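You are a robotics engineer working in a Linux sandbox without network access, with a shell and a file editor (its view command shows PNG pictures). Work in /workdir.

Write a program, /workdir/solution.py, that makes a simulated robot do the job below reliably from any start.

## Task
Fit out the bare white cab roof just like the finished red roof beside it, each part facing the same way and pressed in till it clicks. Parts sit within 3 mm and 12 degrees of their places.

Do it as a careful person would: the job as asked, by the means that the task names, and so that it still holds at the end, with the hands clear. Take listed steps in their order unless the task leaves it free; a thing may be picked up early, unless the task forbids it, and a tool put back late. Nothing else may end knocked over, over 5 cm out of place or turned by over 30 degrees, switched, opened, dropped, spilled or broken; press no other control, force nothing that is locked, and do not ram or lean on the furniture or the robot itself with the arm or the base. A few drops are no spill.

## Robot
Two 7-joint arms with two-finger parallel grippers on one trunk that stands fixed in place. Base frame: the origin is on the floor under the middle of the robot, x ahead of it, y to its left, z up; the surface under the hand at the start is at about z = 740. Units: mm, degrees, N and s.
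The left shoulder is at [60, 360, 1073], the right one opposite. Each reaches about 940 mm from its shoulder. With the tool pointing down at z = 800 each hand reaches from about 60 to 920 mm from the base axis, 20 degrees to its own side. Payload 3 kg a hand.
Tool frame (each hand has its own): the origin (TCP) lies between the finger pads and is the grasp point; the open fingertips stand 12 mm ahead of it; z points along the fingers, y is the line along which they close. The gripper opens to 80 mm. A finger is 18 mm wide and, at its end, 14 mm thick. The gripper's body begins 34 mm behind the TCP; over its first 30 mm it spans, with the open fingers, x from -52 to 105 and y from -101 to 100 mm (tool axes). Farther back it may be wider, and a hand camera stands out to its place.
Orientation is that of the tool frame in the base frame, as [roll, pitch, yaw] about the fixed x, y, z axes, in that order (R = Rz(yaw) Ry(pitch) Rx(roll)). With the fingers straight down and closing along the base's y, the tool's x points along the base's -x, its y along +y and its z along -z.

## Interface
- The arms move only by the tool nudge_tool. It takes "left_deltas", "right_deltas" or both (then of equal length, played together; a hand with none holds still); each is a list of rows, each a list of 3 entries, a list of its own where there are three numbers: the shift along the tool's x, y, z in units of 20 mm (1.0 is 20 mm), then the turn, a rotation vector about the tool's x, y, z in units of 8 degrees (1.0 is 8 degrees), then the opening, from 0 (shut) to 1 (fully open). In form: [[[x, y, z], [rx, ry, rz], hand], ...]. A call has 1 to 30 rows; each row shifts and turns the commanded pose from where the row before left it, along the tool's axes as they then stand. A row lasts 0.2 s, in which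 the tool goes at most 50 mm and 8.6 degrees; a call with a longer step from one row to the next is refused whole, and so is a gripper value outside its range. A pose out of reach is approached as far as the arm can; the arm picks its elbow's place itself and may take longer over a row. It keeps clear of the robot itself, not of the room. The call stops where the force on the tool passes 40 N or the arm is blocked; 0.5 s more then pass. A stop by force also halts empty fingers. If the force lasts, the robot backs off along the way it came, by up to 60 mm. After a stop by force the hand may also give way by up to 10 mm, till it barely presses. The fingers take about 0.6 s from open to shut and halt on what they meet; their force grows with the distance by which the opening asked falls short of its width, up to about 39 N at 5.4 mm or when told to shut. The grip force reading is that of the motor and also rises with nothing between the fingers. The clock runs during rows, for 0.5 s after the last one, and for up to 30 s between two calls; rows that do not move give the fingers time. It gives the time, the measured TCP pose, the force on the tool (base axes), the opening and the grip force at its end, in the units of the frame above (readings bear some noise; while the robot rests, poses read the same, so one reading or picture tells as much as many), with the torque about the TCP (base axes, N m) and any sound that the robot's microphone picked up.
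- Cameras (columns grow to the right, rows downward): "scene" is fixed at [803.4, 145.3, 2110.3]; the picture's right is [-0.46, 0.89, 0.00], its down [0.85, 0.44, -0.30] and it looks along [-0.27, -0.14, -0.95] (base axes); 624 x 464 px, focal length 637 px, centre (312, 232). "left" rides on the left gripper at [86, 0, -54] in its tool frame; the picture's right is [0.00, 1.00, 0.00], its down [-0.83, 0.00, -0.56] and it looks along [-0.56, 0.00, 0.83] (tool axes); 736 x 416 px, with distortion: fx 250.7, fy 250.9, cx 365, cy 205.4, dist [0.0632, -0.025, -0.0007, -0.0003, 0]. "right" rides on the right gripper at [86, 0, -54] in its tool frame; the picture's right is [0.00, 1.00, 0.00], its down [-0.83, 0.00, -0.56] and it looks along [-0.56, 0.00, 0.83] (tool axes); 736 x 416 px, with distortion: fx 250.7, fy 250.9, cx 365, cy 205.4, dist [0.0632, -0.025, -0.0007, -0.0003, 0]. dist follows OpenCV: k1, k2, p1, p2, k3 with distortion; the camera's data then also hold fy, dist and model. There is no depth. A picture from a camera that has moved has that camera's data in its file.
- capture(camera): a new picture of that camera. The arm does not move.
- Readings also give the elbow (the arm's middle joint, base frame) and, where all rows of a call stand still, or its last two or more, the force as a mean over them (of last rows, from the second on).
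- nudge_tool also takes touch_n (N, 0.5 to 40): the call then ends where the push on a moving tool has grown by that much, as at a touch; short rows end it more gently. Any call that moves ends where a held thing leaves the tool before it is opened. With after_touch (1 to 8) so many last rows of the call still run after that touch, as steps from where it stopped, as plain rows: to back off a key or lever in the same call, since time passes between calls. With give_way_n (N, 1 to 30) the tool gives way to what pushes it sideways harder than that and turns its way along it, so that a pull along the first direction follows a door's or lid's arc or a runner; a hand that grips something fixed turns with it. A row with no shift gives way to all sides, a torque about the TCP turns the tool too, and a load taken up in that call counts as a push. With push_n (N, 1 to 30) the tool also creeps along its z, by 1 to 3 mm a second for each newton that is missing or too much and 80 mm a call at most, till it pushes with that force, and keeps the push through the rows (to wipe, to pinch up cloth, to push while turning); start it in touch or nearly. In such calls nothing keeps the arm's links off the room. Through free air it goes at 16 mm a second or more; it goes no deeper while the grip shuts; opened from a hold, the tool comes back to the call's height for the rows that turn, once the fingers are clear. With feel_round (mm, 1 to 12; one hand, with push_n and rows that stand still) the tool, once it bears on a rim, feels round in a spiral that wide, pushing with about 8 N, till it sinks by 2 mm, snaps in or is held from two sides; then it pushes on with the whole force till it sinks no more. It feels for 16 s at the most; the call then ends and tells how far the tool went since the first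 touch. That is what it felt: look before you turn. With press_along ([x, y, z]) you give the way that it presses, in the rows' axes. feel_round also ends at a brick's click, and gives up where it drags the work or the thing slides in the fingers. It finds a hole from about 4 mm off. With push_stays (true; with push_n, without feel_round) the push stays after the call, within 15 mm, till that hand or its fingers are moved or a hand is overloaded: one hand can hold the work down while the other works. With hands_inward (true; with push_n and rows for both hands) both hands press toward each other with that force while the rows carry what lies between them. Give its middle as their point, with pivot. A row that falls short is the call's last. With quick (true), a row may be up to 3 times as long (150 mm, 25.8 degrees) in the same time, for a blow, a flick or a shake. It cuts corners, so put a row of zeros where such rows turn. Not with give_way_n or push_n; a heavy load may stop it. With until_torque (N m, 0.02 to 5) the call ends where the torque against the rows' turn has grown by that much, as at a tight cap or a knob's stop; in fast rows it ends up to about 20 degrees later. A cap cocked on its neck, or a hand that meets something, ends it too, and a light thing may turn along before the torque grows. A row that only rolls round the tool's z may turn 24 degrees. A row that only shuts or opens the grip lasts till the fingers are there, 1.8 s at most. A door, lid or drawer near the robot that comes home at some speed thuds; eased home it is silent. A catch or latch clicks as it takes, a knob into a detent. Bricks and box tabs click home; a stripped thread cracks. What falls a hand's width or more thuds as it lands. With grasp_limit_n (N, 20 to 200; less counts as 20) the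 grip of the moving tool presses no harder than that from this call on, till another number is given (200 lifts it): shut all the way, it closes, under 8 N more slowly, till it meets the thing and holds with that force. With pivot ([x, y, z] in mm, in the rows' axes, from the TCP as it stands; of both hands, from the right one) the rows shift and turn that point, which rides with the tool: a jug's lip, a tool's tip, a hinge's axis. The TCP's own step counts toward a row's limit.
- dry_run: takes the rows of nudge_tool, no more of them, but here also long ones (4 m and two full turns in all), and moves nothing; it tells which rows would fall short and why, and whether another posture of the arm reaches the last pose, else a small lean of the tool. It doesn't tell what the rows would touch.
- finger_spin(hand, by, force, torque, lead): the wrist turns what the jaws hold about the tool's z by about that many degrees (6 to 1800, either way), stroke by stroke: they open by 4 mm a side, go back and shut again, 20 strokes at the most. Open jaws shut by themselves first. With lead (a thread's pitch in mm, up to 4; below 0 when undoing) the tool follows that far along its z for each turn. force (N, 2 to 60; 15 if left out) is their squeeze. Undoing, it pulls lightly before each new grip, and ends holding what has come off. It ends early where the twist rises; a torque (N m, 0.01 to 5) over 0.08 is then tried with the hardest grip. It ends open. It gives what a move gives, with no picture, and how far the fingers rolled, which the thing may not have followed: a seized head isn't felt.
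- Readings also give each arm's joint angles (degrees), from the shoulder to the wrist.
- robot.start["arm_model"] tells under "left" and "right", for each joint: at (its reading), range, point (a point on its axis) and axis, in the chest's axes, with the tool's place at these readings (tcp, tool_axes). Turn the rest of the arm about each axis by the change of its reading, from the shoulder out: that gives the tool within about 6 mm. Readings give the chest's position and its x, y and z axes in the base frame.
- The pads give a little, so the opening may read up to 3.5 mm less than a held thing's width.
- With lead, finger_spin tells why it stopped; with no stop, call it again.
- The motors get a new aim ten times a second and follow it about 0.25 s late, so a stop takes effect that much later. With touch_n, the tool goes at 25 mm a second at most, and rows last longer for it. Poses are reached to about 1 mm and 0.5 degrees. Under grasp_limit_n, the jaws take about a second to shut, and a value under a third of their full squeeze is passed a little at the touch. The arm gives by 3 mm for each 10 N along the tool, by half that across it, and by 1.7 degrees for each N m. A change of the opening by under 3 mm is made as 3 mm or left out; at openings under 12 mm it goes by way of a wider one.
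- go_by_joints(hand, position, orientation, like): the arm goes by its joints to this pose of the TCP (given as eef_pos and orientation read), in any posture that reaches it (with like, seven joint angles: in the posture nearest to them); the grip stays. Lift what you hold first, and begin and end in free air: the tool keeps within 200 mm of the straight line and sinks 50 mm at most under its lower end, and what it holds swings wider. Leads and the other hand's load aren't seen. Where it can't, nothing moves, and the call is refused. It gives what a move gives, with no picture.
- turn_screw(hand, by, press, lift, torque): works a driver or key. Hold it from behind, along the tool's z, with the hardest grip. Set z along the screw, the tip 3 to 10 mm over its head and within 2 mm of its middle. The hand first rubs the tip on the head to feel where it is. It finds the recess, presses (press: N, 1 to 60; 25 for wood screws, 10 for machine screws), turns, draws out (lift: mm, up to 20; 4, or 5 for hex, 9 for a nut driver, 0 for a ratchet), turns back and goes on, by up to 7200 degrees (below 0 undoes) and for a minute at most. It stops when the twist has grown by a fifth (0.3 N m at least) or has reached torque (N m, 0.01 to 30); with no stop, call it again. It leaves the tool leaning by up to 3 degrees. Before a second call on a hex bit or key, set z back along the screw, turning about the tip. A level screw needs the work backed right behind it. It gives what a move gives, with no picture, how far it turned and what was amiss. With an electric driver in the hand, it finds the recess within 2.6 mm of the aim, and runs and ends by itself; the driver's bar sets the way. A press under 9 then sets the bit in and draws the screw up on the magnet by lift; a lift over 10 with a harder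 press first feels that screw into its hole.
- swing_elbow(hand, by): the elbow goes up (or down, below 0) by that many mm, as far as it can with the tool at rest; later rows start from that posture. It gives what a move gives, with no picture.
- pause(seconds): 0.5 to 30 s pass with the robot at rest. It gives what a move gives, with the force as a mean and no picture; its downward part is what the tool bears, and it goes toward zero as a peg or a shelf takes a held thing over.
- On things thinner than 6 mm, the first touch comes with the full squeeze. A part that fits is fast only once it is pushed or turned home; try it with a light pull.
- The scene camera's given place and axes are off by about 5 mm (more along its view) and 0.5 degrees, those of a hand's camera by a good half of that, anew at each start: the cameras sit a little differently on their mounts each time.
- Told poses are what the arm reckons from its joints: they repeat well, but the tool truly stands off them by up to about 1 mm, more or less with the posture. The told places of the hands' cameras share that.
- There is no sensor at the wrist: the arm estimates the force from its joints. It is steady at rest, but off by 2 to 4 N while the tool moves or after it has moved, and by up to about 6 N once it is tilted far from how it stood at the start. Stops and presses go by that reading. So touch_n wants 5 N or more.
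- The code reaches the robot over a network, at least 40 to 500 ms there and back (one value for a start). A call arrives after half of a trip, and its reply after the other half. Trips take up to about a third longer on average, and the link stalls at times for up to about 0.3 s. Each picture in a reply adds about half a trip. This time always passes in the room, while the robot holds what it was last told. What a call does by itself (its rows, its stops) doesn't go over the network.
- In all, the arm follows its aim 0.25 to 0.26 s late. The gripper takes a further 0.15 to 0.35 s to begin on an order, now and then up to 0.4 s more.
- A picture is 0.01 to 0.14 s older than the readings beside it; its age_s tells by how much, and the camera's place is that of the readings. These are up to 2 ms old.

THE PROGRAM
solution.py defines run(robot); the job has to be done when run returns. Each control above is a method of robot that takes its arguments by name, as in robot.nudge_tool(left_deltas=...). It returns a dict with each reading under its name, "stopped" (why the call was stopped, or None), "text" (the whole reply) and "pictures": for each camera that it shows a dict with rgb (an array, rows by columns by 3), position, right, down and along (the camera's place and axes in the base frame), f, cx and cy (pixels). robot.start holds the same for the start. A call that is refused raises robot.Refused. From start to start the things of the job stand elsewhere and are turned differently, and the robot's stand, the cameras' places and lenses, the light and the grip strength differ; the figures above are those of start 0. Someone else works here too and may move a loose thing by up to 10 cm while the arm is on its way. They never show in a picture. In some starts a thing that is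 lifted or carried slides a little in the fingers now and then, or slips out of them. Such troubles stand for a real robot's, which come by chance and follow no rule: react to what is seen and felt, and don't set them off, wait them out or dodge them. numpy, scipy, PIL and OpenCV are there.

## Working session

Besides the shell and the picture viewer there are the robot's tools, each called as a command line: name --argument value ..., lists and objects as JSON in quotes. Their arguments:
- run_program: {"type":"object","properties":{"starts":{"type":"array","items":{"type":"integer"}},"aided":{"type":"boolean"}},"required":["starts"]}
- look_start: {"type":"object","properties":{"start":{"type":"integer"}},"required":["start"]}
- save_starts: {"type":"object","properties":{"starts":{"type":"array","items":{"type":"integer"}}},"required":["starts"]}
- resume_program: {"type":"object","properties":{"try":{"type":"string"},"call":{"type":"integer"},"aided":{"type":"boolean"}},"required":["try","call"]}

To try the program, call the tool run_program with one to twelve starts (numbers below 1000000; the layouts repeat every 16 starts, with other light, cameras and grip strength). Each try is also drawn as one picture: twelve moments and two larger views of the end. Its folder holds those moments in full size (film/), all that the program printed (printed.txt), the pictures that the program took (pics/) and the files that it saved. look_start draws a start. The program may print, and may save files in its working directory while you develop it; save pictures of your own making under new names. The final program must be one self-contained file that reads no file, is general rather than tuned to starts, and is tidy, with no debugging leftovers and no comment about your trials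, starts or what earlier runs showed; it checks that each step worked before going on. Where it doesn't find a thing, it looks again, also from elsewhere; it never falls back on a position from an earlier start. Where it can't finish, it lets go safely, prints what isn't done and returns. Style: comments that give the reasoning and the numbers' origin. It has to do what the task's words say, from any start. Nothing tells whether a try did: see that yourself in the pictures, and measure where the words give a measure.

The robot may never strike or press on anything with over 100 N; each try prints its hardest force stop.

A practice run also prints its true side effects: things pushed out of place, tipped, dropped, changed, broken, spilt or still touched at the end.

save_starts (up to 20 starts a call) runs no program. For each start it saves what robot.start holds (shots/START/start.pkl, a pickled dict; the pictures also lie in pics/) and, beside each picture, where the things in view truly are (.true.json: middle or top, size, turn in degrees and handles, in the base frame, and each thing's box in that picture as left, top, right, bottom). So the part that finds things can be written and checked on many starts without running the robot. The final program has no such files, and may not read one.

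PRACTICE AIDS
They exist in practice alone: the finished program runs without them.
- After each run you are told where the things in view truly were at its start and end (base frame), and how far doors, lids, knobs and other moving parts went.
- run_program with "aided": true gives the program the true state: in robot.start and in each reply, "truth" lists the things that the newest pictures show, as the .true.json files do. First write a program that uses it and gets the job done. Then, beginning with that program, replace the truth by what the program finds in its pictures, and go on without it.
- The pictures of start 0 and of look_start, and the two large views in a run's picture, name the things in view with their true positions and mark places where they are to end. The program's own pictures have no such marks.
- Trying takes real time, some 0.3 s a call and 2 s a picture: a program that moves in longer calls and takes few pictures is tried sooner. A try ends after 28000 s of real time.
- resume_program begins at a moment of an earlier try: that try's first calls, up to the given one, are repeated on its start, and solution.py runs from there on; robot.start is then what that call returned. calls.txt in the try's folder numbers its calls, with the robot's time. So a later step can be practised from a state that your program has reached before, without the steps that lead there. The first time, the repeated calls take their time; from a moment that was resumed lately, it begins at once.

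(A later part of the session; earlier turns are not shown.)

```bash
mkdir -p /workdir/dev; cd /workdir; cat > dev/base.py <<'EOF'
import numpy as np, cv2, pickle, os, sys, time
from scipy.spatial.transform import Rotation as Rot
np.set_printoptions(precision=2, suppress=True, linewidth=200)
def unit(v):
    v=np.asarray(v,float); return v/np.linalg.norm(v)
def rpy(o): return Rot.from_euler('xyz',o,degrees=True).as_matrix()
def rot(axis,deg): return Rot.from_rotvec(unit(axis)*np.radians(deg)).as_matrix()
DOWN=np.diag([-1.,1,-1])
def tool(yaw=0,tilt=0):
    # tilt>0: camera side goes up
    return rot([0,0,1],yaw)@DOWN@rot([0,1,0],tilt)
CAM_P=np.array([86.,0,-54]); CAM_R=np.array([[0,1,0],[-.827,0,-.562],[-.562,0,.827]]).T
class Rig:
    def __init__(s,robot):
        s.r=robot; s.last=robot.start; s.open={h:min(1,robot.start[h+'_gripper_width']/80) for h in('left','right')}
        s.log=[]
    def pose(s,h): return np.array(s.last[h+'_eef_pos']),rpy(s.last[h+'_orientation'])
    def rows(s,h,p,R,step=40,ang=8,op=None,frm=None,n=None):
        p0,R0=frm or s.pose(h); p=np.asarray(p,float)
        rv=Rot.from_matrix(R0.T@R).as_rotvec()
        n=n or max(1,int(np.ceil(max(np.linalg.norm(p-p0)/step,np.degrees(np.linalg.norm(rv))/ang))))
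        out=[];Rc=R0
        for i in range(n):
            out.append([list(Rc.T@(p-p0)/n/20),list(np.degrees(rv)/n/8),s.open[h] if op is None else op])
            Rc=Rc@Rot.from_rotvec(rv/n).as_matrix()
        return out
    def play(s,h,rows,**k):
        for i in range(0,len(rows),30):
            s.last=s.r.nudge_tool(**{h+'_deltas':[[[float(x) for x in a],[float(x) for x in b],float(c)] for a,b,c in rows[i:i+30]]},**k)
            if s.last['stopped']: print('stopped',s.last['stopped']); break
        s.open[h]=rows[-1][2]
        return s.last
    def move(s,h,p,R,step=40,ang=8,op=None,**k):
        r=s.play(h,s.rows(h,p,R,step,ang,op),**k)
        q,Q=s.pose(h)
        print('move',h,np.array(p),'err',q-p,'ang',np.degrees(Rot.from_matrix(Q@R.T).as_rotvec()),'F',r[h+'_ft_force'],'w',r[h+'_gripper_width'],'t',r['t'])
        return r
    def grip(s,h,op,n=3,**k): return s.play(h,[[[0,0,0],[0,0,0],op]]*n,**k)
    def snap(s,cam,tag=''):
        r=s.r.capture(camera=cam)
        s.log.append((tag,cam,r)); return r['pictures'][cam]
    def look(s,h,target,dist,yaw,tilt,tag=''):
        R=tool(yaw,tilt); c=np.array(target,float)-dist*(R@CAM_R[:,2])
        s.move(h,c-R@CAM_P,R); return s.snap(h,tag)
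    def save(s): pickle.dump(s.log,open('log.pkl','wb'))
def truth(r,name): return [t for t in r['truth'] if t['name']==name]
EOF
cat > dev/e1.py <<'EOF'
def run(robot):
    print(os.getcwd(),os.listdir('.'),sys.version, os.cpu_count())
    g=Rig(robot)
    print(type(robot.start['truth']),robot.start['truth'][:2])
    print([a for a in dir(robot) if not a.startswith('_')])
    r=g.move('right',[500,-330,1000],tool())
    print(r['text']); print(r.keys(), r.get('pictures',{}).keys())
    red=[553,288,780]
    g.look('left',red,170,0,34,'red top')
    print(g.last['text'])
    g.look('left',red,170,0,0,'red front')
    g.move('left',[500,288,900],tool(0,0))
    g.move('left',[540,288,870],tool(0,0)); g.snap('left')
    g.move('left',[553,288,920],tool(-45,0))
    g.move('left',[553,288,890],tool(-90,0)); g.snap('left')
    g.move('left',[553,288,920],tool(0,0))
    g.move('left',[553,288,890],tool(90,0)); g.snap('left')
    g.move('left',[480,70,900],tool(0,0))
    g.move('left',[460,70,800],tool(0,0)); g.snap('left')
    g.move('left',[530,70,810],tool(0,34)); g.snap('left')
    g.move('left',[620,130,810],tool(0,0)); g.snap('left')
    g.move('left',[560,300,1000],tool(0,0))
    g.move('right',[440,-160,790],tool(0,0)); g.snap('right')
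    g.move('right',[500,-160,900],tool(0,0))
    g.move('right',[650,-280,880],tool(0,0)); g.snap('right')
    g.look('right',[556,-79,780],170,0,34,'white top')
    g.save()
EOF
cat dev/base.py dev/e1.py > solution.py
```

```text
(no output)
```

run_program --starts '[0]' --aided true

```text
start 0: the program ran to its end; ended at 47 s after 29 calls; force stops 0; side effects: none; picture: runs/002_start0/film.png
truly, at the start (base frame, mm): bare cab roof middle [556.0, -79.0, 760.0], turned -87.0 degrees; spot lamp middle [436.0, 49.0, 746.0], turned -29.0 degrees; spot lamp middle [432.0, -131.0, 746.0], turned 163.0 degrees; spot lamp middle [446.0, 101.0, 746.0], turned -154.0 degrees; spot lamp middle [497.0, 46.0, 746.0], turned -103.0 degrees; long air horn middle [630.0, -315.0, 747.0], turned 84.0 degrees; short air horn middle [426.0, -177.0, 747.0], turned -51.0 degrees; beacon middle [584.0, 93.0, 765.0], turned -168.0 degrees; beacon middle [627.0, 163.0, 748.0], turned 95.0 degrees; roof cooler middle [640.0, -213.0, 751.0], turned 69.0 degrees; aerial middle [577.0, -261.0, 793.0], turned -89.0 degrees; lamp block middle [545.0, 108.0, 749.0], turned -90.0 degrees; horn block middle [536.0, -234.0, 749.0], turned -89.0 degrees; finished cab roof middle [553.0, 288.0, 799.0], turned -86.0 degrees; loading ramp middle [720.0, 227.0, 746.0], turned -90.0 degrees; spare floor panel middle [745.0, 0.0, 744.0], turned -90.0 degrees
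truly, at the end (base frame, mm): bare cab roof middle [556.0, -79.0, 760.0], turned -87.0 degrees; spot lamp middle [436.0, 49.0, 746.0], turned -29.0 degrees; spot lamp middle [432.0, -131.0, 746.0], turned 163.0 degrees; spot lamp middle [446.0, 101.0, 746.0], turned -154.0 degrees; spot lamp middle [497.0, 46.0, 746.0], turned -103.0 degrees; long air horn middle [630.0, -315.0, 747.0], turned 84.0 degrees; short air horn middle [426.0, -177.0, 747.0], turned -51.0 degrees; beacon middle [584.0, 93.0, 765.0], turned -168.0 degrees; beacon middle [627.0, 163.0, 748.0], turned 95.0 degrees; roof cooler middle [640.0, -213.0, 751.0], turned 69.0 degrees; aerial middle [577.0, -261.0, 793.0], turned -89.0 degrees; stray screw middle [680.0, -95.0, 742.0], turned -35.0 degrees; horn block middle [536.0, -234.0, 749.0], turned -89.0 degrees; spare floor panel middle [745.0, 0.0, 744.0], turned -90.0 degrees; stray screw middle [664.0, 93.0, 742.0], turned -111.0 degrees; lamp block middle [545.0, 108.0, 749.0], turned -90.0 degrees
)
move left [593.51 288.   857.12] err [-0.81 -0.5   0.68] ang [-0.08 -0.1   0.36] F [-0.9, -2.5, 2.7] w 80.1 t 3.4
t: 3.4
left_eef_pos: [592.7, 287.5, 857.8]
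left_orientation: [-179.9, -33.9, -179.7]
left_ft_force: [-0.9, -2.5, 2.7]
left_moment: [0.1, -0.22, -0.32]
left_gripper_width: 80.1
left_grasp_force: 0.0
left_joint angles: [7.0, 34.5, -0.7, 99.8, 4.2, 79.6, 4.6]
left_elbow: [305.1, 331.2, 1287.0]
right_eef_pos: [499.5, -330.0, 1000.4]
right_orientation: [180.0, 0.0, -180.0]
right_ft_force: [1.5, 0.3, 0.7]
right_moment: [-0.2, 0.11, 0.01]
right_gripper_width: 80.1
right_grasp_force: 0.1
right_joint angles: [5.0, -12.8, -1.1, 144.2, -0.3, 48.6, 4.2]
right_elbow: [70.1, -360.9, 1399.0]
left joints allow a turn about the tool's z of: [250.0, -150.0]
chest position: [-0.3, -0.3, 1073.1]
chest axes: [[1.0, 0.0, 0.0004], [0.0, 1.0, 0.0003], [-0.0004, -0.0003, 1.0]]
move left [543.46 288.   866.59] err [ 1.04  0.8  -0.99] ang [ 0.1  0.1 -0.3] F [0.1, -2.7, 1.9] w 80.1 t 6.0
move left [500 288 900] err [-0.1  0.3  0. ] ang [ 0.  -0.1  0.2] F [0.3, -3.4, -0.9] w 80.1 t 8.0
move left [540 288 870] err [-0.7 -0.7  0.9] ang [ 0.   0.2 -0.4] F [0.1, -3.2, 2.3] w 80.1 t 9.3
move left [553 288 920] err [ 0.5  0.3 -0.5] ang [-0.07 -0.07  0.2 ] F [-2.1, -1.5, 0.5] w 80.1 t 12.3
move left [553 288 890] err [-0.5 -0.3  0.2] ang [ 0.   0.2 -0.1] F [0.1, -1.2, 2.5] w 80.1 t 14.4
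move left [553 288 920] err [-0.6  0.1  0.7] ang [ 0.1 -0.4  0.4] F [-1.1, -1.0, -0.9] w 80.1 t 18.6
move left [553 288 890] err [-0.4  0.4 -1.8] ang [ 0.3  0.2 -0.1] F [-0.6, -0.3, 1.9] w 80.1 t 22.0
move left [480  70 900] err [-0.2  0.   1.9] ang [-0.2  0.4  0.1] F [-0.5, -2.5, 1.2] w 80.1 t 26.0
move left [460  70 800] err [ 0.6 -0.3 -0.4] ang [-0.  -0.1 -0.3] F [-2.0, -1.5, 2.6] w 80.1 t 27.6
move left [530  70 810] err [-0.8  0.2  1.3] ang [-0.25 -0.2  -0.03] F [1.9, -2.7, 1.9] w 80.1 t 30.2
move left [620 130 810] err [ 0.7  1.2 -0.4] ang [0.1 0.2 0.3] F [1.1, -1.4, 2.7] w 80.1 t 33.0
move left [ 560  300 1000] err [-0.9 -1.1 -0.3] ang [ 0.1 -0.3 -0.4] F [0.1, -1.3, 2.0] w 80.1 t 36.3
move right [ 440 -160  790] err [-0.5 -0.2  0.5] ang [-0.1 -0.   0. ] F [-0.1, 0.0, 1.4] w 80.1 t 38.7
move right [ 500 -160  900] err [-0.2 -0.5  0.1] ang [0. 0. 0.] F [1.1, 1.0, 0.6] w 80.1 t 41.2
move right [ 650 -280  880] err [ 0.4  0.1 -1.5] ang [0.1 0.2 0.1] F [0.2, 0.6, 0.0] w 80.1 t 43.1
move right [596.51 -79.   857.12] err [-0.01 -0.5   1.28] ang [-0.  -0.4 -0.1] F [3.0, -1.4, -0.5] w 80.1 t 46.0
```

```bash
cd /workdir; ls . runs/002_start0 runs/002_start0/*/; head -c 2500 runs/002_start0/printed.txt; head -5 runs/002_start0/calls.txt
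```

```text
.:
dev
pics
runs
shots
solution.py
start0
v

runs/002_start0:
calls.txt
film
film.png
log.pkl
pics
printed.txt
solution.py

runs/002_start0/film/:
00_0s.png
01_6s.png
02_6s.png
03_12s.png
04_19s.png
05_26s.png
06_26s.png
07_33s.png
08_39s.png
09_46s.png
10_46s.png
11_47s.png

runs/002_start0/pics/:
000_left.json
000_left.png
000_right.json
000_right.png
000_scene.json
000_scene.png
003_left.json
003_left.png
006_left.json
006_left.png
009_left.json
009_left.png
013_left.json
013_left.png
017_left.json
017_left.png
021_left.json
021_left.png
023_left.json
023_left.png
026_left.json
026_left.png
030_right.json
030_right.png
033_right.json
033_right.png
036_right.json
036_right.png
/workdir/runs/002_start0 ['.link', 'solution.py', 'printed.txt', 'pics'] 3.13.15 (main, Aug  5 2026, 12:25:43) [GCC 15.3.0] 2
<class 'list'> [{'name': 'bare cab roof', 'centre': [556.0, -79.0, 760.0], 'size': [177.0, 167.0, 40.0], 'yaw': -87.0, 'tilt': 0, 'foot_top_z': [740.0, 780.0]}, {'name': 'spot lamp', 'centre': [436.0, 49.0, 746.0], 'size': [18.0, 13.0, 30.0], 'yaw': -29.0, 'tilt': 90, 'foot_top_z': [740.0, 753.0]}]
['Refused', 'start']
move right [ 500 -330 1000] err [-0.1  0.3  0.2] ang [0.1 0.  0. ] F [2.0, 0.6, 0.8] w 80.1 t 1.4
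t: 1.4
left_eef_pos: [588.8, 152.0, 999.0]
left_orientation: [180.0, 0.0, 179.9]
left_ft_force: [-1.0, 0.1, 0.6]
left_moment: [0.03, -0.04, 0.06]
left_gripper_width: 80.1
left_grasp_force: 0.0
left_joint angles: [17.8, 8.0, 3.8, 119.6, -0.7, 52.5, 21.9]
left_elbow: [177.8, 316.0, 1374.2]
right_eef_pos: [499.9, -329.7, 1000.2]
right_orientation: [179.9, 0.0, -180.0]
right_ft_force: [2.0, 0.6, 0.8]
right_moment: [-0.32, 0.15, 0.19]
right_gripper_width: 80.1
right_grasp_force: 0.1
right_joint angles: [5.0, -12.8, -1.1, 144.2, -0.1, 48.5, 4.0]
right_elbow: [70.1, -360.9, 1399.0]
right joints allow a turn about the tool's z of: [120.0, -220.0]
chest position: [0.1, 0.1, 1073.1]
chest axes: [[1.0, -0.0001, 0.0], [0.0001, 1.0, -0.0001], [0.0, 0.0001, 1.0]]
dict_keys(['stopped', 'text', 't', 'left_eef_pos', 'left_orientation', 'left_ft_force', 'left_moment', 'left_gripper_width', 'left_grasp_force', 'left_joint angles', 'left_elbow', 'right_eef_pos', 'right_orientation', 'right_ft_force', 'right_moment', 'right_gripper_width', 'right_grasp_force', 'right_joint angles', 'right_elbow', "right joints allow a turn about the tool's z of", 'chest position', 'chest axes', 'truth', 'pictures']) dict_keys([])
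move left [593.51 288.   857.12] err [-0.81 -0.5   0.68] ang [-0.08 -0.1   0.36] F [-0.9, -2.5, 2.7] w 80.1 t 3.4
t: 3.4
left_eef_pos: [592.7, 287.5, 857.8]
left_orientation: [-179.9, -33.9, -179.7]
left_ft_force: [-0.9, -2.5, 2.7]
left_moment: [0.1, -0.22, -0.32]
left_gripper_width: 80.1
left_grasp_force: 0.0
left_joint angles: [7.0, 34.5, -0.7, 99.8, 4.2, 79.6, 4.6]
left_elbow: [305.1, 331.2, 1287.0]
right_eef_pos: [499.5, -330.0, 1000.4]
right_orientation: [180.0, 0.0, -180.0]
right_ft_force: [1.5, 0.3, 0.7]
right_moment: [-0.2, 0.11, 0.01]
right_gripper_width: 80.1
right_grasp_force: 0.1
right_joint angles: [5.0, -12.8, -1.1, 144.2, -0.3, 48.6, 4.2]
right_elbow: [70.1, -360.9, 1399.0]
left joints allow a turn about the tool's z o1 1.4 s nudge_tool
2 3.4 s nudge_tool
3 3.8 s capture
4 6.0 s nudge_tool
5 6.4 s capture
```

```bash
cd /workdir; cat > dev/mont.py <<'EOF'
import sys,cv2,numpy as np
# mont.py out cols scale file[:x,y,w,h] ...
out,cols,sc=sys.argv[1],int(sys.argv[2]),float(sys.argv[3]); ims=[]
for a in sys.argv[4:]:
    f,*c=a.split(':'); im=cv2.imread(f)
    if c:
        x,y,w,h=map(int,c[0].split(',')); im=im[y:y+h,x:x+w]
    im=cv2.resize(im,None,fx=sc,fy=sc,interpolation=cv2.INTER_CUBIC if sc>=1 else cv2.INTER_AREA)
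    cv2.putText(im,f.split('/')[-1][:-4],(2,12),0,0.4,(0,255,0),1)
    ims.append(im)
H=max(i.shape[0] for i in ims);W=max(i.shape[1] for i in ims)
o=np.zeros((H*((len(ims)+cols-1)//cols),W*cols,3),np.uint8)
for k,i in enumerate(ims): o[k//cols*H:k//cols*H+i.shape[0],k%cols*W:k%cols*W+i.shape[1]]=i
cv2.imwrite(out,o)
EOF
P=runs/002_start0/pics; python3 dev/mont.py v/a.png 2 1.3 $P/003_left.png $P/009_left.png $P/013_left.png $P/017_left.png;  python3 dev/mont.py v/b.png 2 1.3 $P/021_left.png $P/023_left.png $P/026_left.png $P/030_right.png $P/033_right.png $P/036_right.png
```

```text
(no output)
```

View /workdir/v/a.png

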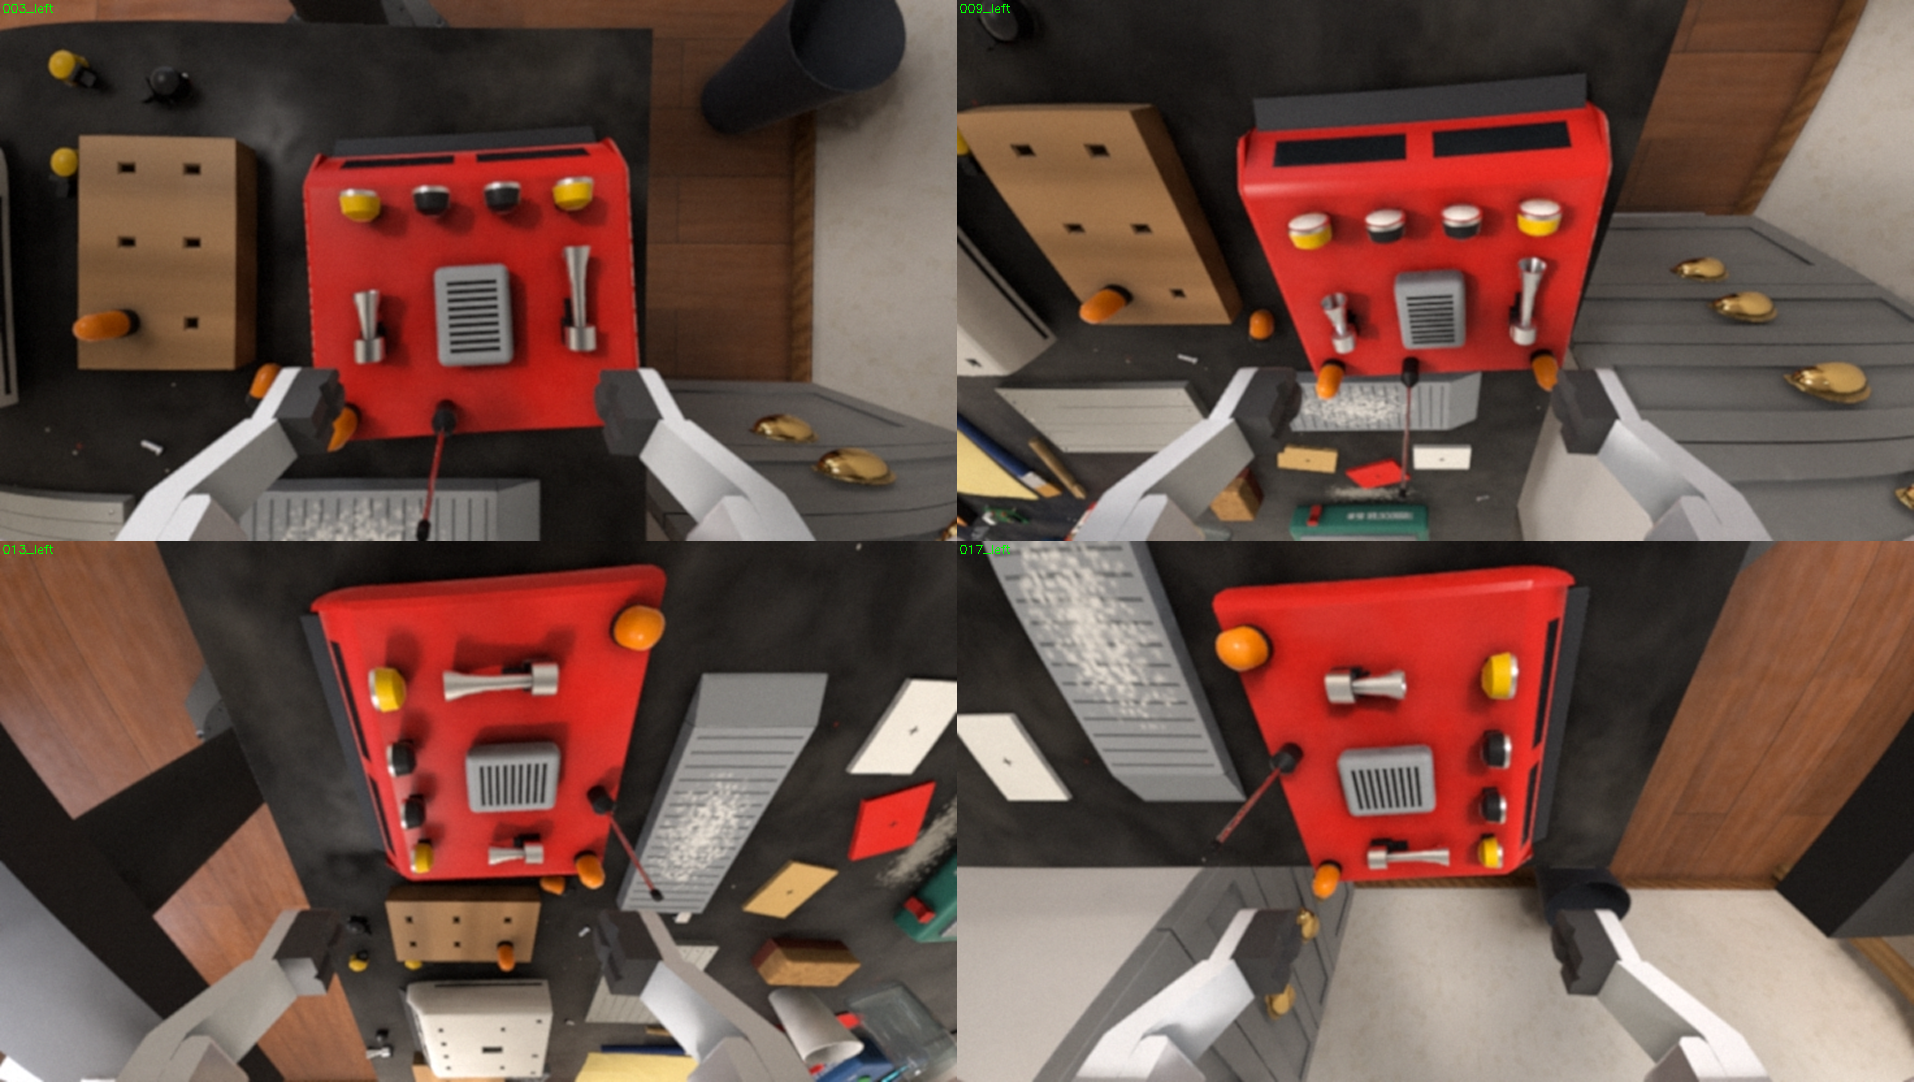

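View /workdir/v/b.png

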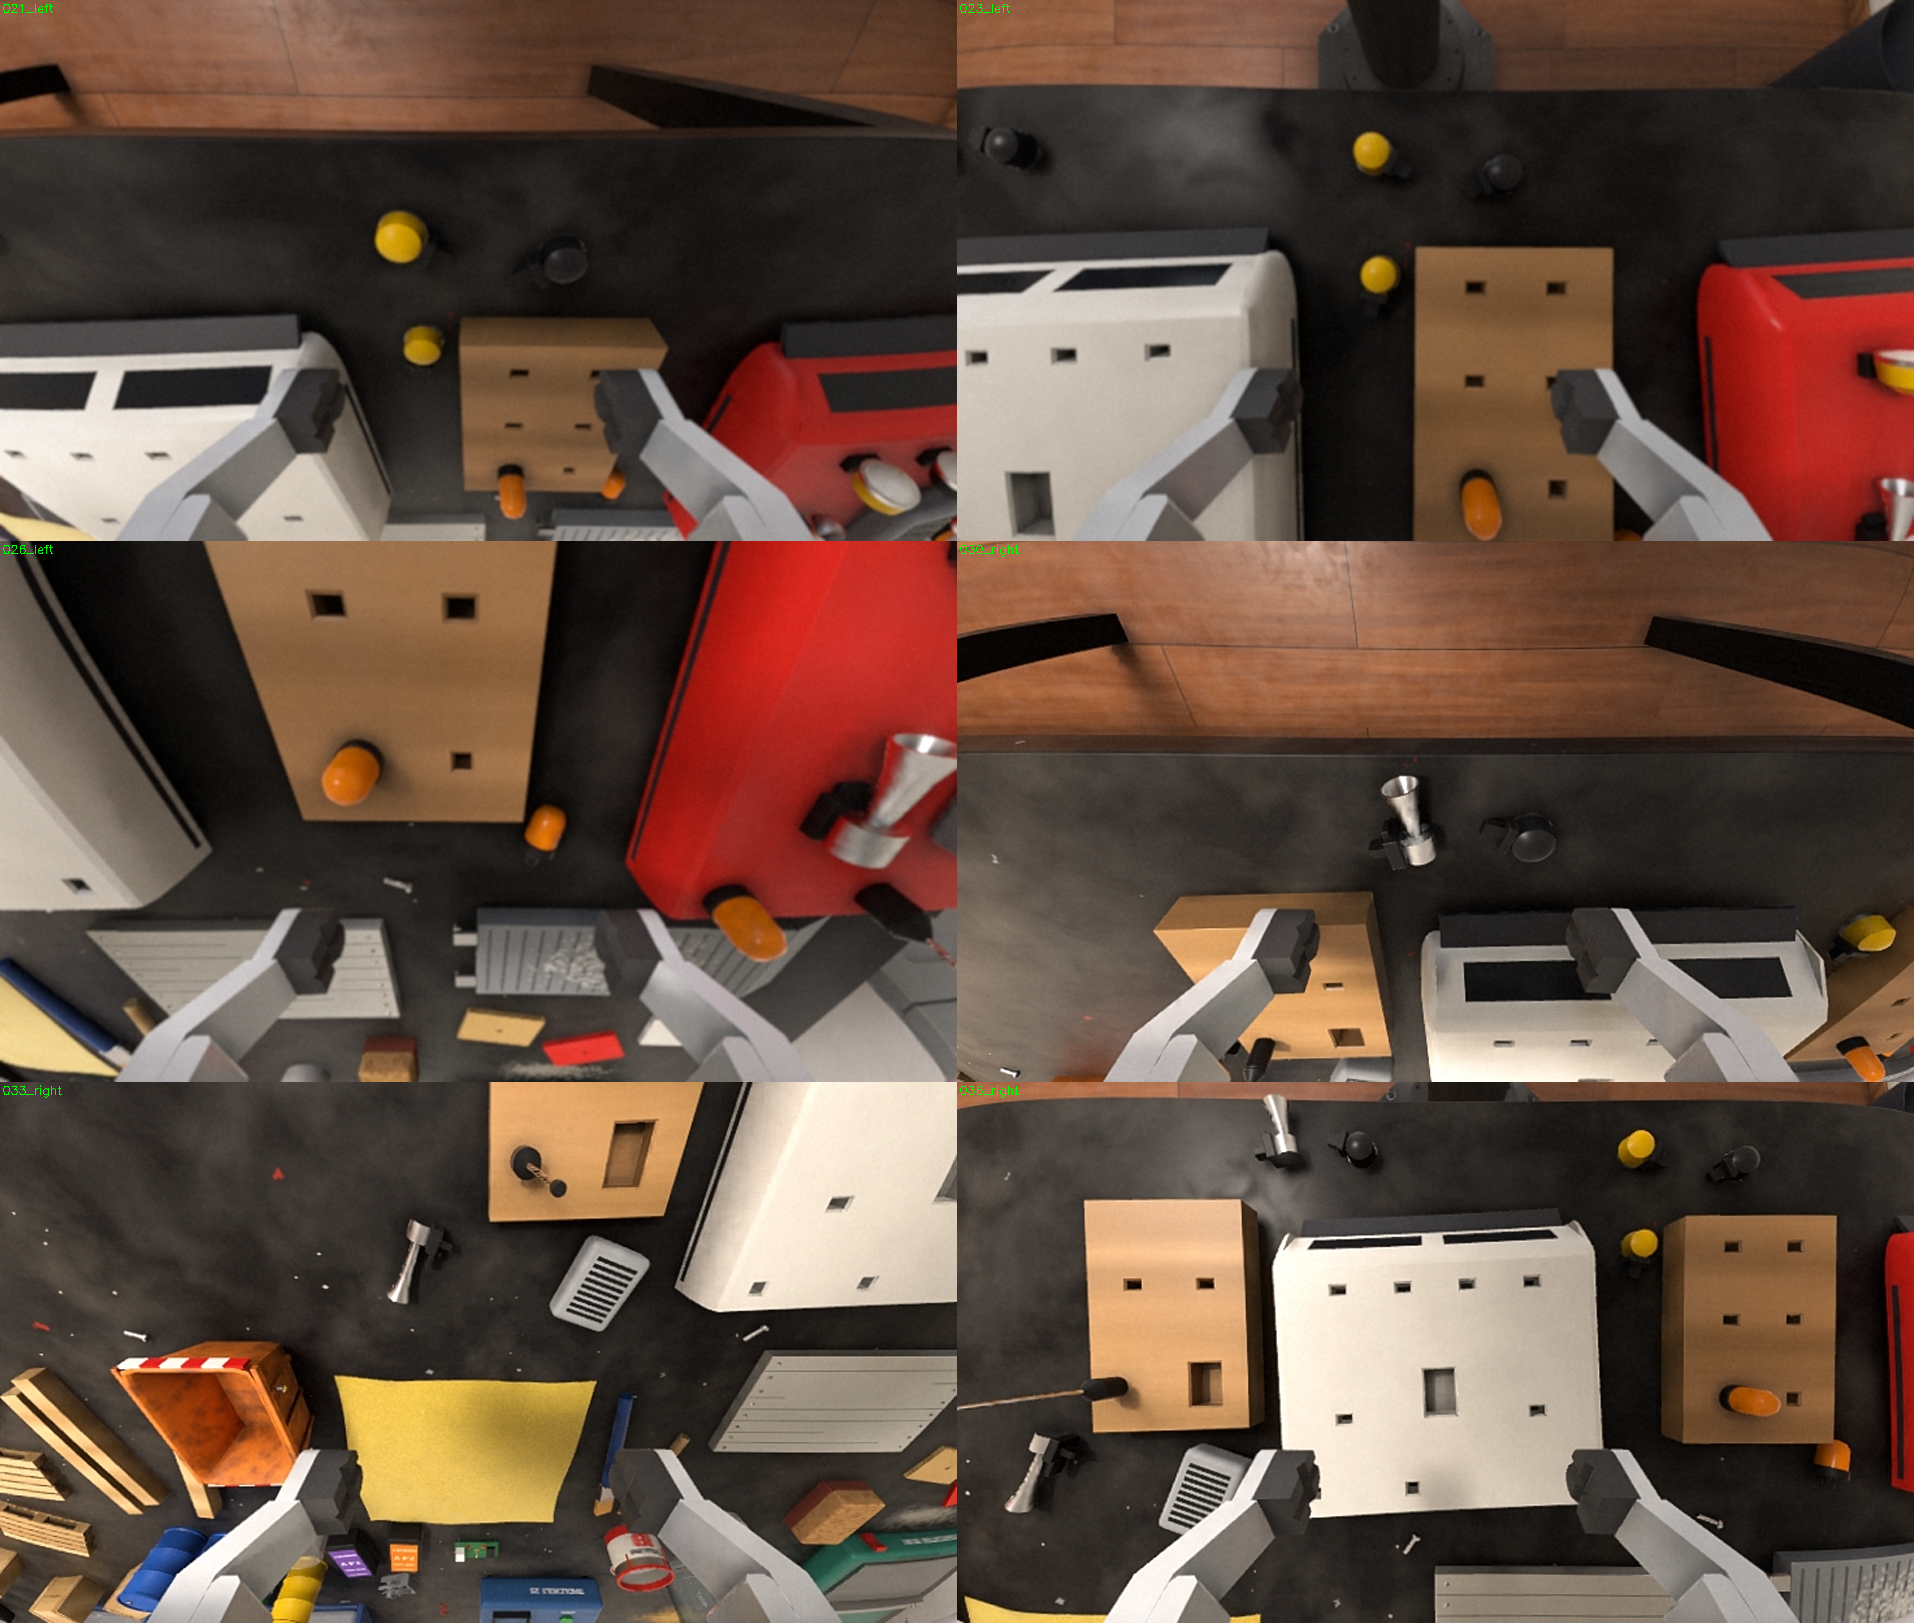

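```bash
cd /workdir; cat > dev/cam.py <<'EOF'
import numpy as np,cv2,json,pickle
def project(pic,P):
    P=np.asarray(P,float); d=P-np.asarray(pic['position'])
    z=d@np.asarray(pic['along']); x=d@np.asarray(pic['right'])/z; y=d@np.asarray(pic['down'])/z
    if 'dist' in pic:
        k1,k2,p1,p2,k3=pic['dist']; r2=x*x+y*y; s=1+k1*r2+k2*r2*r2+k3*r2**3
        x,y=x*s+2*p1*x*y+p2*(r2+2*x*x), y*s+p1*(r2+2*y*y)+2*p2*x*y
    return np.stack([pic['f']*x+pic['cx'],pic.get('fy',pic['f'])*y+pic['cy']],-1)
def ortho(pic,c,z,w,h,res=1.,yaw=0):
    u,v=np.meshgrid((np.arange(int(w/res))-w/res/2)*res,(np.arange(int(h/res))-h/res/2)*res)
    a=np.radians(yaw); ca,sa=np.cos(a),np.sin(a)
    P=np.stack([c[0]+v*ca-u*sa,c[1]+v*sa+u*ca,np.full_like(u,z)],-1)
    m=project(pic,P).astype(np.float32)
    return cv2.remap(pic['rgb'],m[...,0],m[...,1],cv2.INTER_CUBIC)
def truths(i):
    th={}
    for c in ['scene','left','right']:
        for t in json.load(open(f'/workdir/shots/{i}/pics/000_{c}.true.json'))['things']: th[(t['name'],tuple(t['centre']))]=t
    return list(th.values())
EOF
python3 -c "
import sys;sys.path.insert(0,'dev')
from cam import *
ims=[]
for i in range(16):
    s=pickle.load(open(f'shots/{i}/start.pkl','rb'))
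    r=[t for t in truths(i) if t['name']=='finished cab roof']
    c=r[0]['centre'] if r else [530,380]
    ims.append(ortho(s['pictures']['left'],c,790,200,200,1))
    p=s['pictures']['left']; print(i,p['rgb'].shape,p['f'],p['cx'],p['cy'],p['dist'],s['pictures']['right']['f'],s['pictures']['scene']['f'])
cv2.imwrite('v/a.png',np.vstack([np.hstack(ims[k*8:k*8+8]) for k in range(2)])[...,::-1])
"
P=runs/002_start0/pics; python3 dev/mont.py v/b.png 3 4 $P/030_right.png:280,165,170,110 $P/033_right.png:240,80,170,110 $P/026_left.png:570,130,166,150 $P/021_left.png:280,140,190,110 $P/021_left.png:570,300,166,110 $P/013_left.png:260,60,190,110
```

```text
0 (416, 736, 3) 250.7 365.0 205.4 [ 0.0632 -0.025  -0.0007 -0.0003  0.    ] 250.7 637.4
1 (416, 736, 3) 250.7 365.0 205.4 [ 0.0632 -0.025  -0.0007 -0.0003  0.    ] 250.7 637.4
2 (416, 736, 3) 250.7 365.0 205.4 [ 0.0632 -0.025  -0.0007 -0.0003  0.    ] 250.7 637.4
3 (416, 736, 3) 250.7 365.0 205.4 [ 0.0632 -0.025  -0.0007 -0.0003  0.    ] 250.7 465.9
4 (416, 736, 3) 250.7 365.0 205.4 [ 0.0632 -0.025  -0.0007 -0.0003  0.    ] 250.7 637.4
5 (416, 736, 3) 250.7 365.0 205.4 [ 0.0632 -0.025  -0.0007 -0.0003  0.    ] 250.7 637.4
6 (416, 736, 3) 250.7 365.0 205.4 [ 0.0632 -0.025  -0.0007 -0.0003  0.    ] 250.7 591.7
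7 (416, 736, 3) 250.7 365.0 205.4 [ 0.0632 -0.025  -0.0007 -0.0003  0.    ] 250.7 628.4
8 (416, 736, 3) 250.7 365.0 205.4 [ 0.0632 -0.025  -0.0007 -0.0003  0.    ] 250.7 563.6
9 (416, 736, 3) 250.7 365.0 205.4 [ 0.0632 -0.025  -0.0007 -0.0003  0.    ] 250.7 466.4
10 (416, 736, 3) 250.7 365.0 205.4 [ 0.0632 -0.025  -0.0007 -0.0003  0.    ] 250.7 637.4
11 (416, 736, 3) 250.7 365.0 205.4 [ 0.0632 -0.025  -0.0007 -0.0003  0.    ] 250.7 637.4
12 (416, 736, 3) 250.7 365.0 205.4 [ 0.0632 -0.025  -0.0007 -0.0003  0.    ] 250.7 621.2
13 (416, 736, 3) 250.7 365.0 205.4 [ 0.0632 -0.025  -0.0007 -0.0003  0.    ] 250.7 554.3
14 (416, 736, 3) 250.7 365.0 205.4 [ 0.0632 -0.025  -0.0007 -0.0003  0.    ] 250.7 417.1
15 (416, 736, 3) 250.7 365.0 205.4 [ 0.0632 -0.025  -0.0007 -0.0003  0.    ] 250.7 637.4
```

View /workdir/v/a.png

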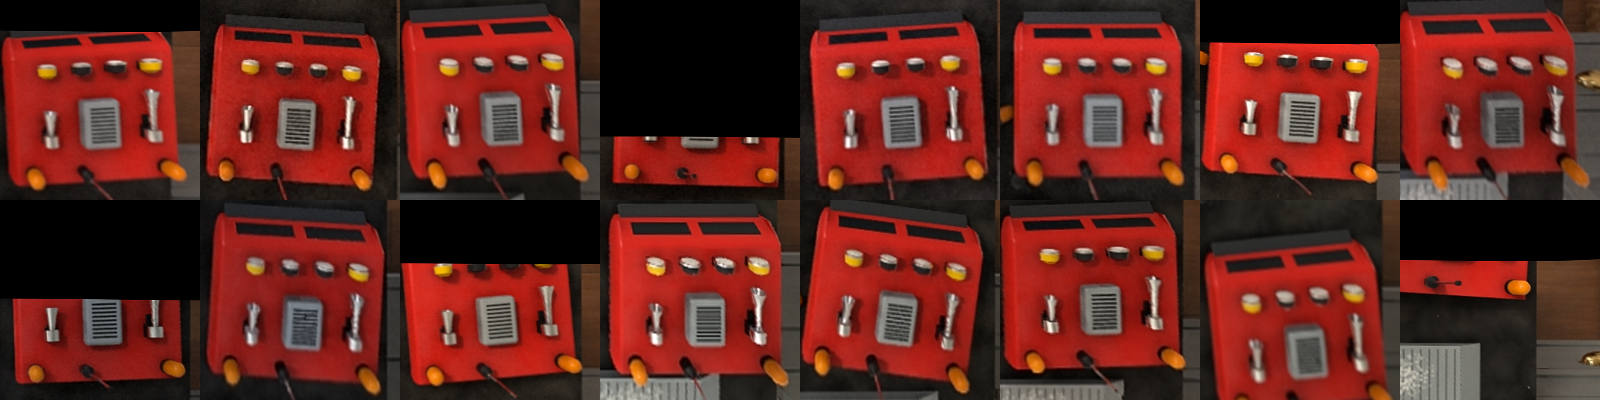

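View /workdir/v/b.png

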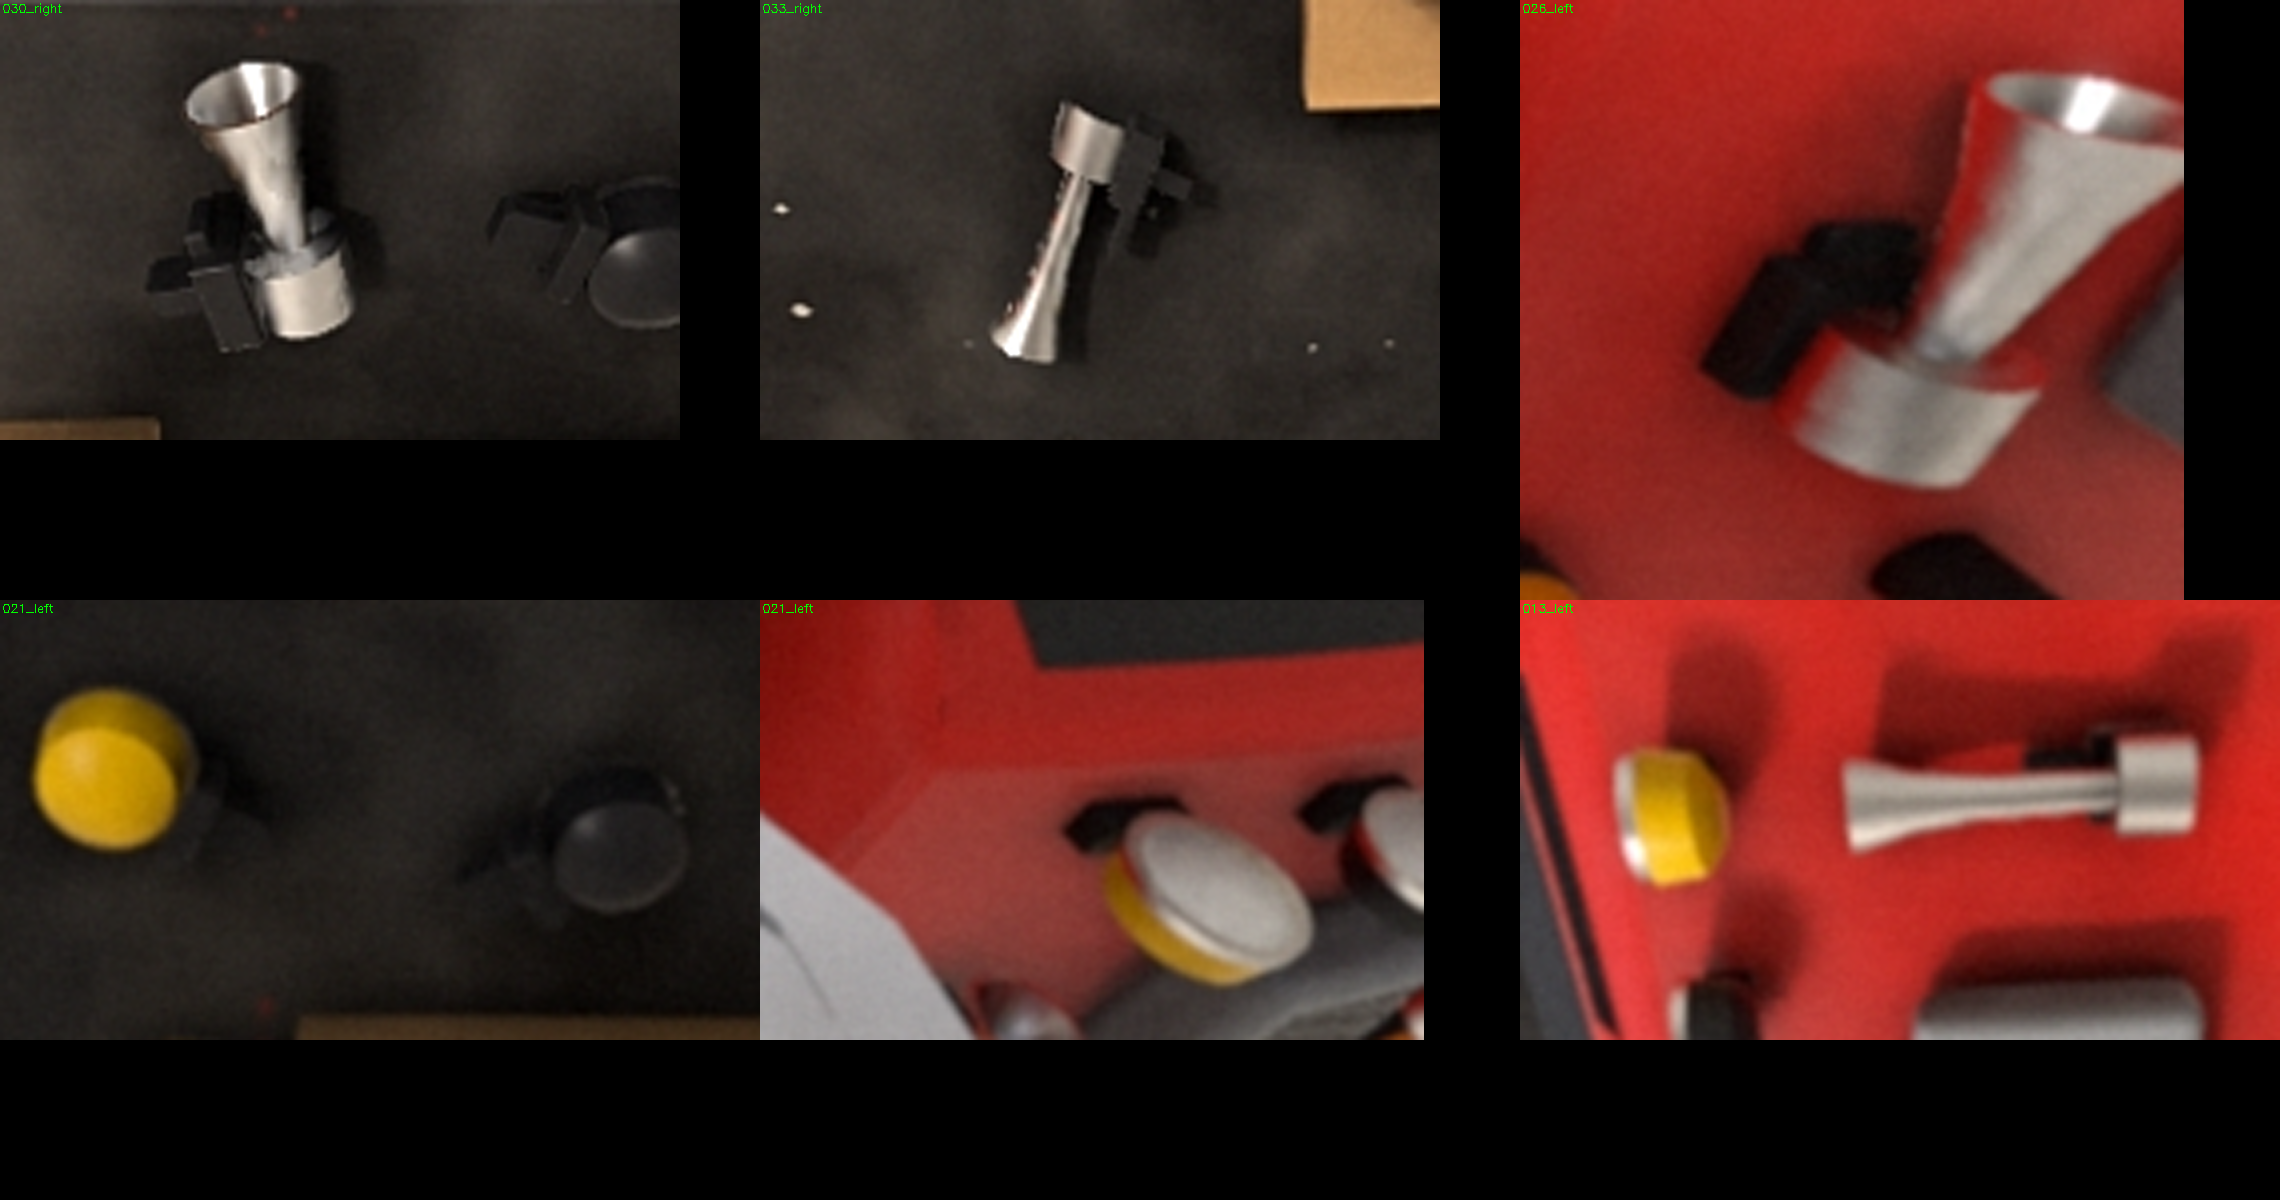

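```bash
cd /workdir; python3 - <<'EOF'
s=open('dev/base.py').read()
s=s.replace("s.log=[]","s.log=[]; s.cmd={h:s.pose(h) for h in('left','right')}")
s=s.replace("p0,R0=frm or s.pose(h)","p0,R0=frm or s.cmd[h]")
s=s.replace("""            if s.last['stopped']: print('stopped',s.last['stopped']); break
""","""            p,R=s.cmd[h]
            for a,b,c in rows[i:i+30]:
                p=p+R@np.array(a)*20; R=R@Rot.from_rotvec(np.radians(np.array(b)*8)).as_matrix()
            s.cmd[h]=(p,R)
            extra=[l for l in s.last['text'].split('\\n') if not l.startswith(('t:','left_','right_','chest','left joints','right joints'))]
            if extra: print('   ##',extra)
            if s.last['stopped'] or 'push_n' in k: s.cmd[h]=s.pose(h)
            if s.last['stopped']: break
""")
s+='''
def frame(z,y):
    z=unit(z); y=unit(np.array(y,float)-np.dot(y,z)*z); return np.stack([np.cross(y,z),y,z],1)
def camframe(along,right):
    z=unit(along); x=unit(np.array(right,float)-np.dot(right,z)*z); return np.stack([x,np.cross(z,x),z],1)@CAM_R.T
def lookfrom(g,h,target,dist,along,right,tag=''):
    R=camframe(along,right); c=np.array(target,float)-dist*unit(along)
    g.move(h,c-R@CAM_P,R); return g.snap(h,tag)
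def fl(rows): return [[[float(x) for x in a],[float(x) for x in b],float(c)] for a,b,c in rows]
'''
open('dev/base.py','w').write(s)
EOF
cat > dev/e2.py <<'EOF'
def run(robot):
    g=Rig(robot)
    g.move('right',[520,-300,1050],tool())
    g.move('left',[520,60,950],tool())
    # right camera looks level along +Y, fingers below
    al=[0,1,-0.0]
    g.move('right',[520,-250,1000],tool(90,0))
    lookfrom(g,'right',[520,60,1010],260,al,[-1,0,0],'side')
    g.move('left',[520,60,950],tool(90)); g.snap('right','front')
    g.grip('left',0.2,4); g.snap('right','front shut')
    g.move('left',[520,60,950],tool(0)); 
    g.move('left',[520,60,950],tool(-90)); g.snap('right','back')
    g.move('left',[520,60,950],tool(0)); 
    lookfrom(g,'right',[520,60,970],150,al,[-1,0,0],'side near')
    g.move('left',[520,60,950],tool(90)); g.snap('right','front near')
    print(g.last['text'])
    g.save()
EOF
cat dev/base.py dev/e2.py > solution.py
```

```text
(no output)
```

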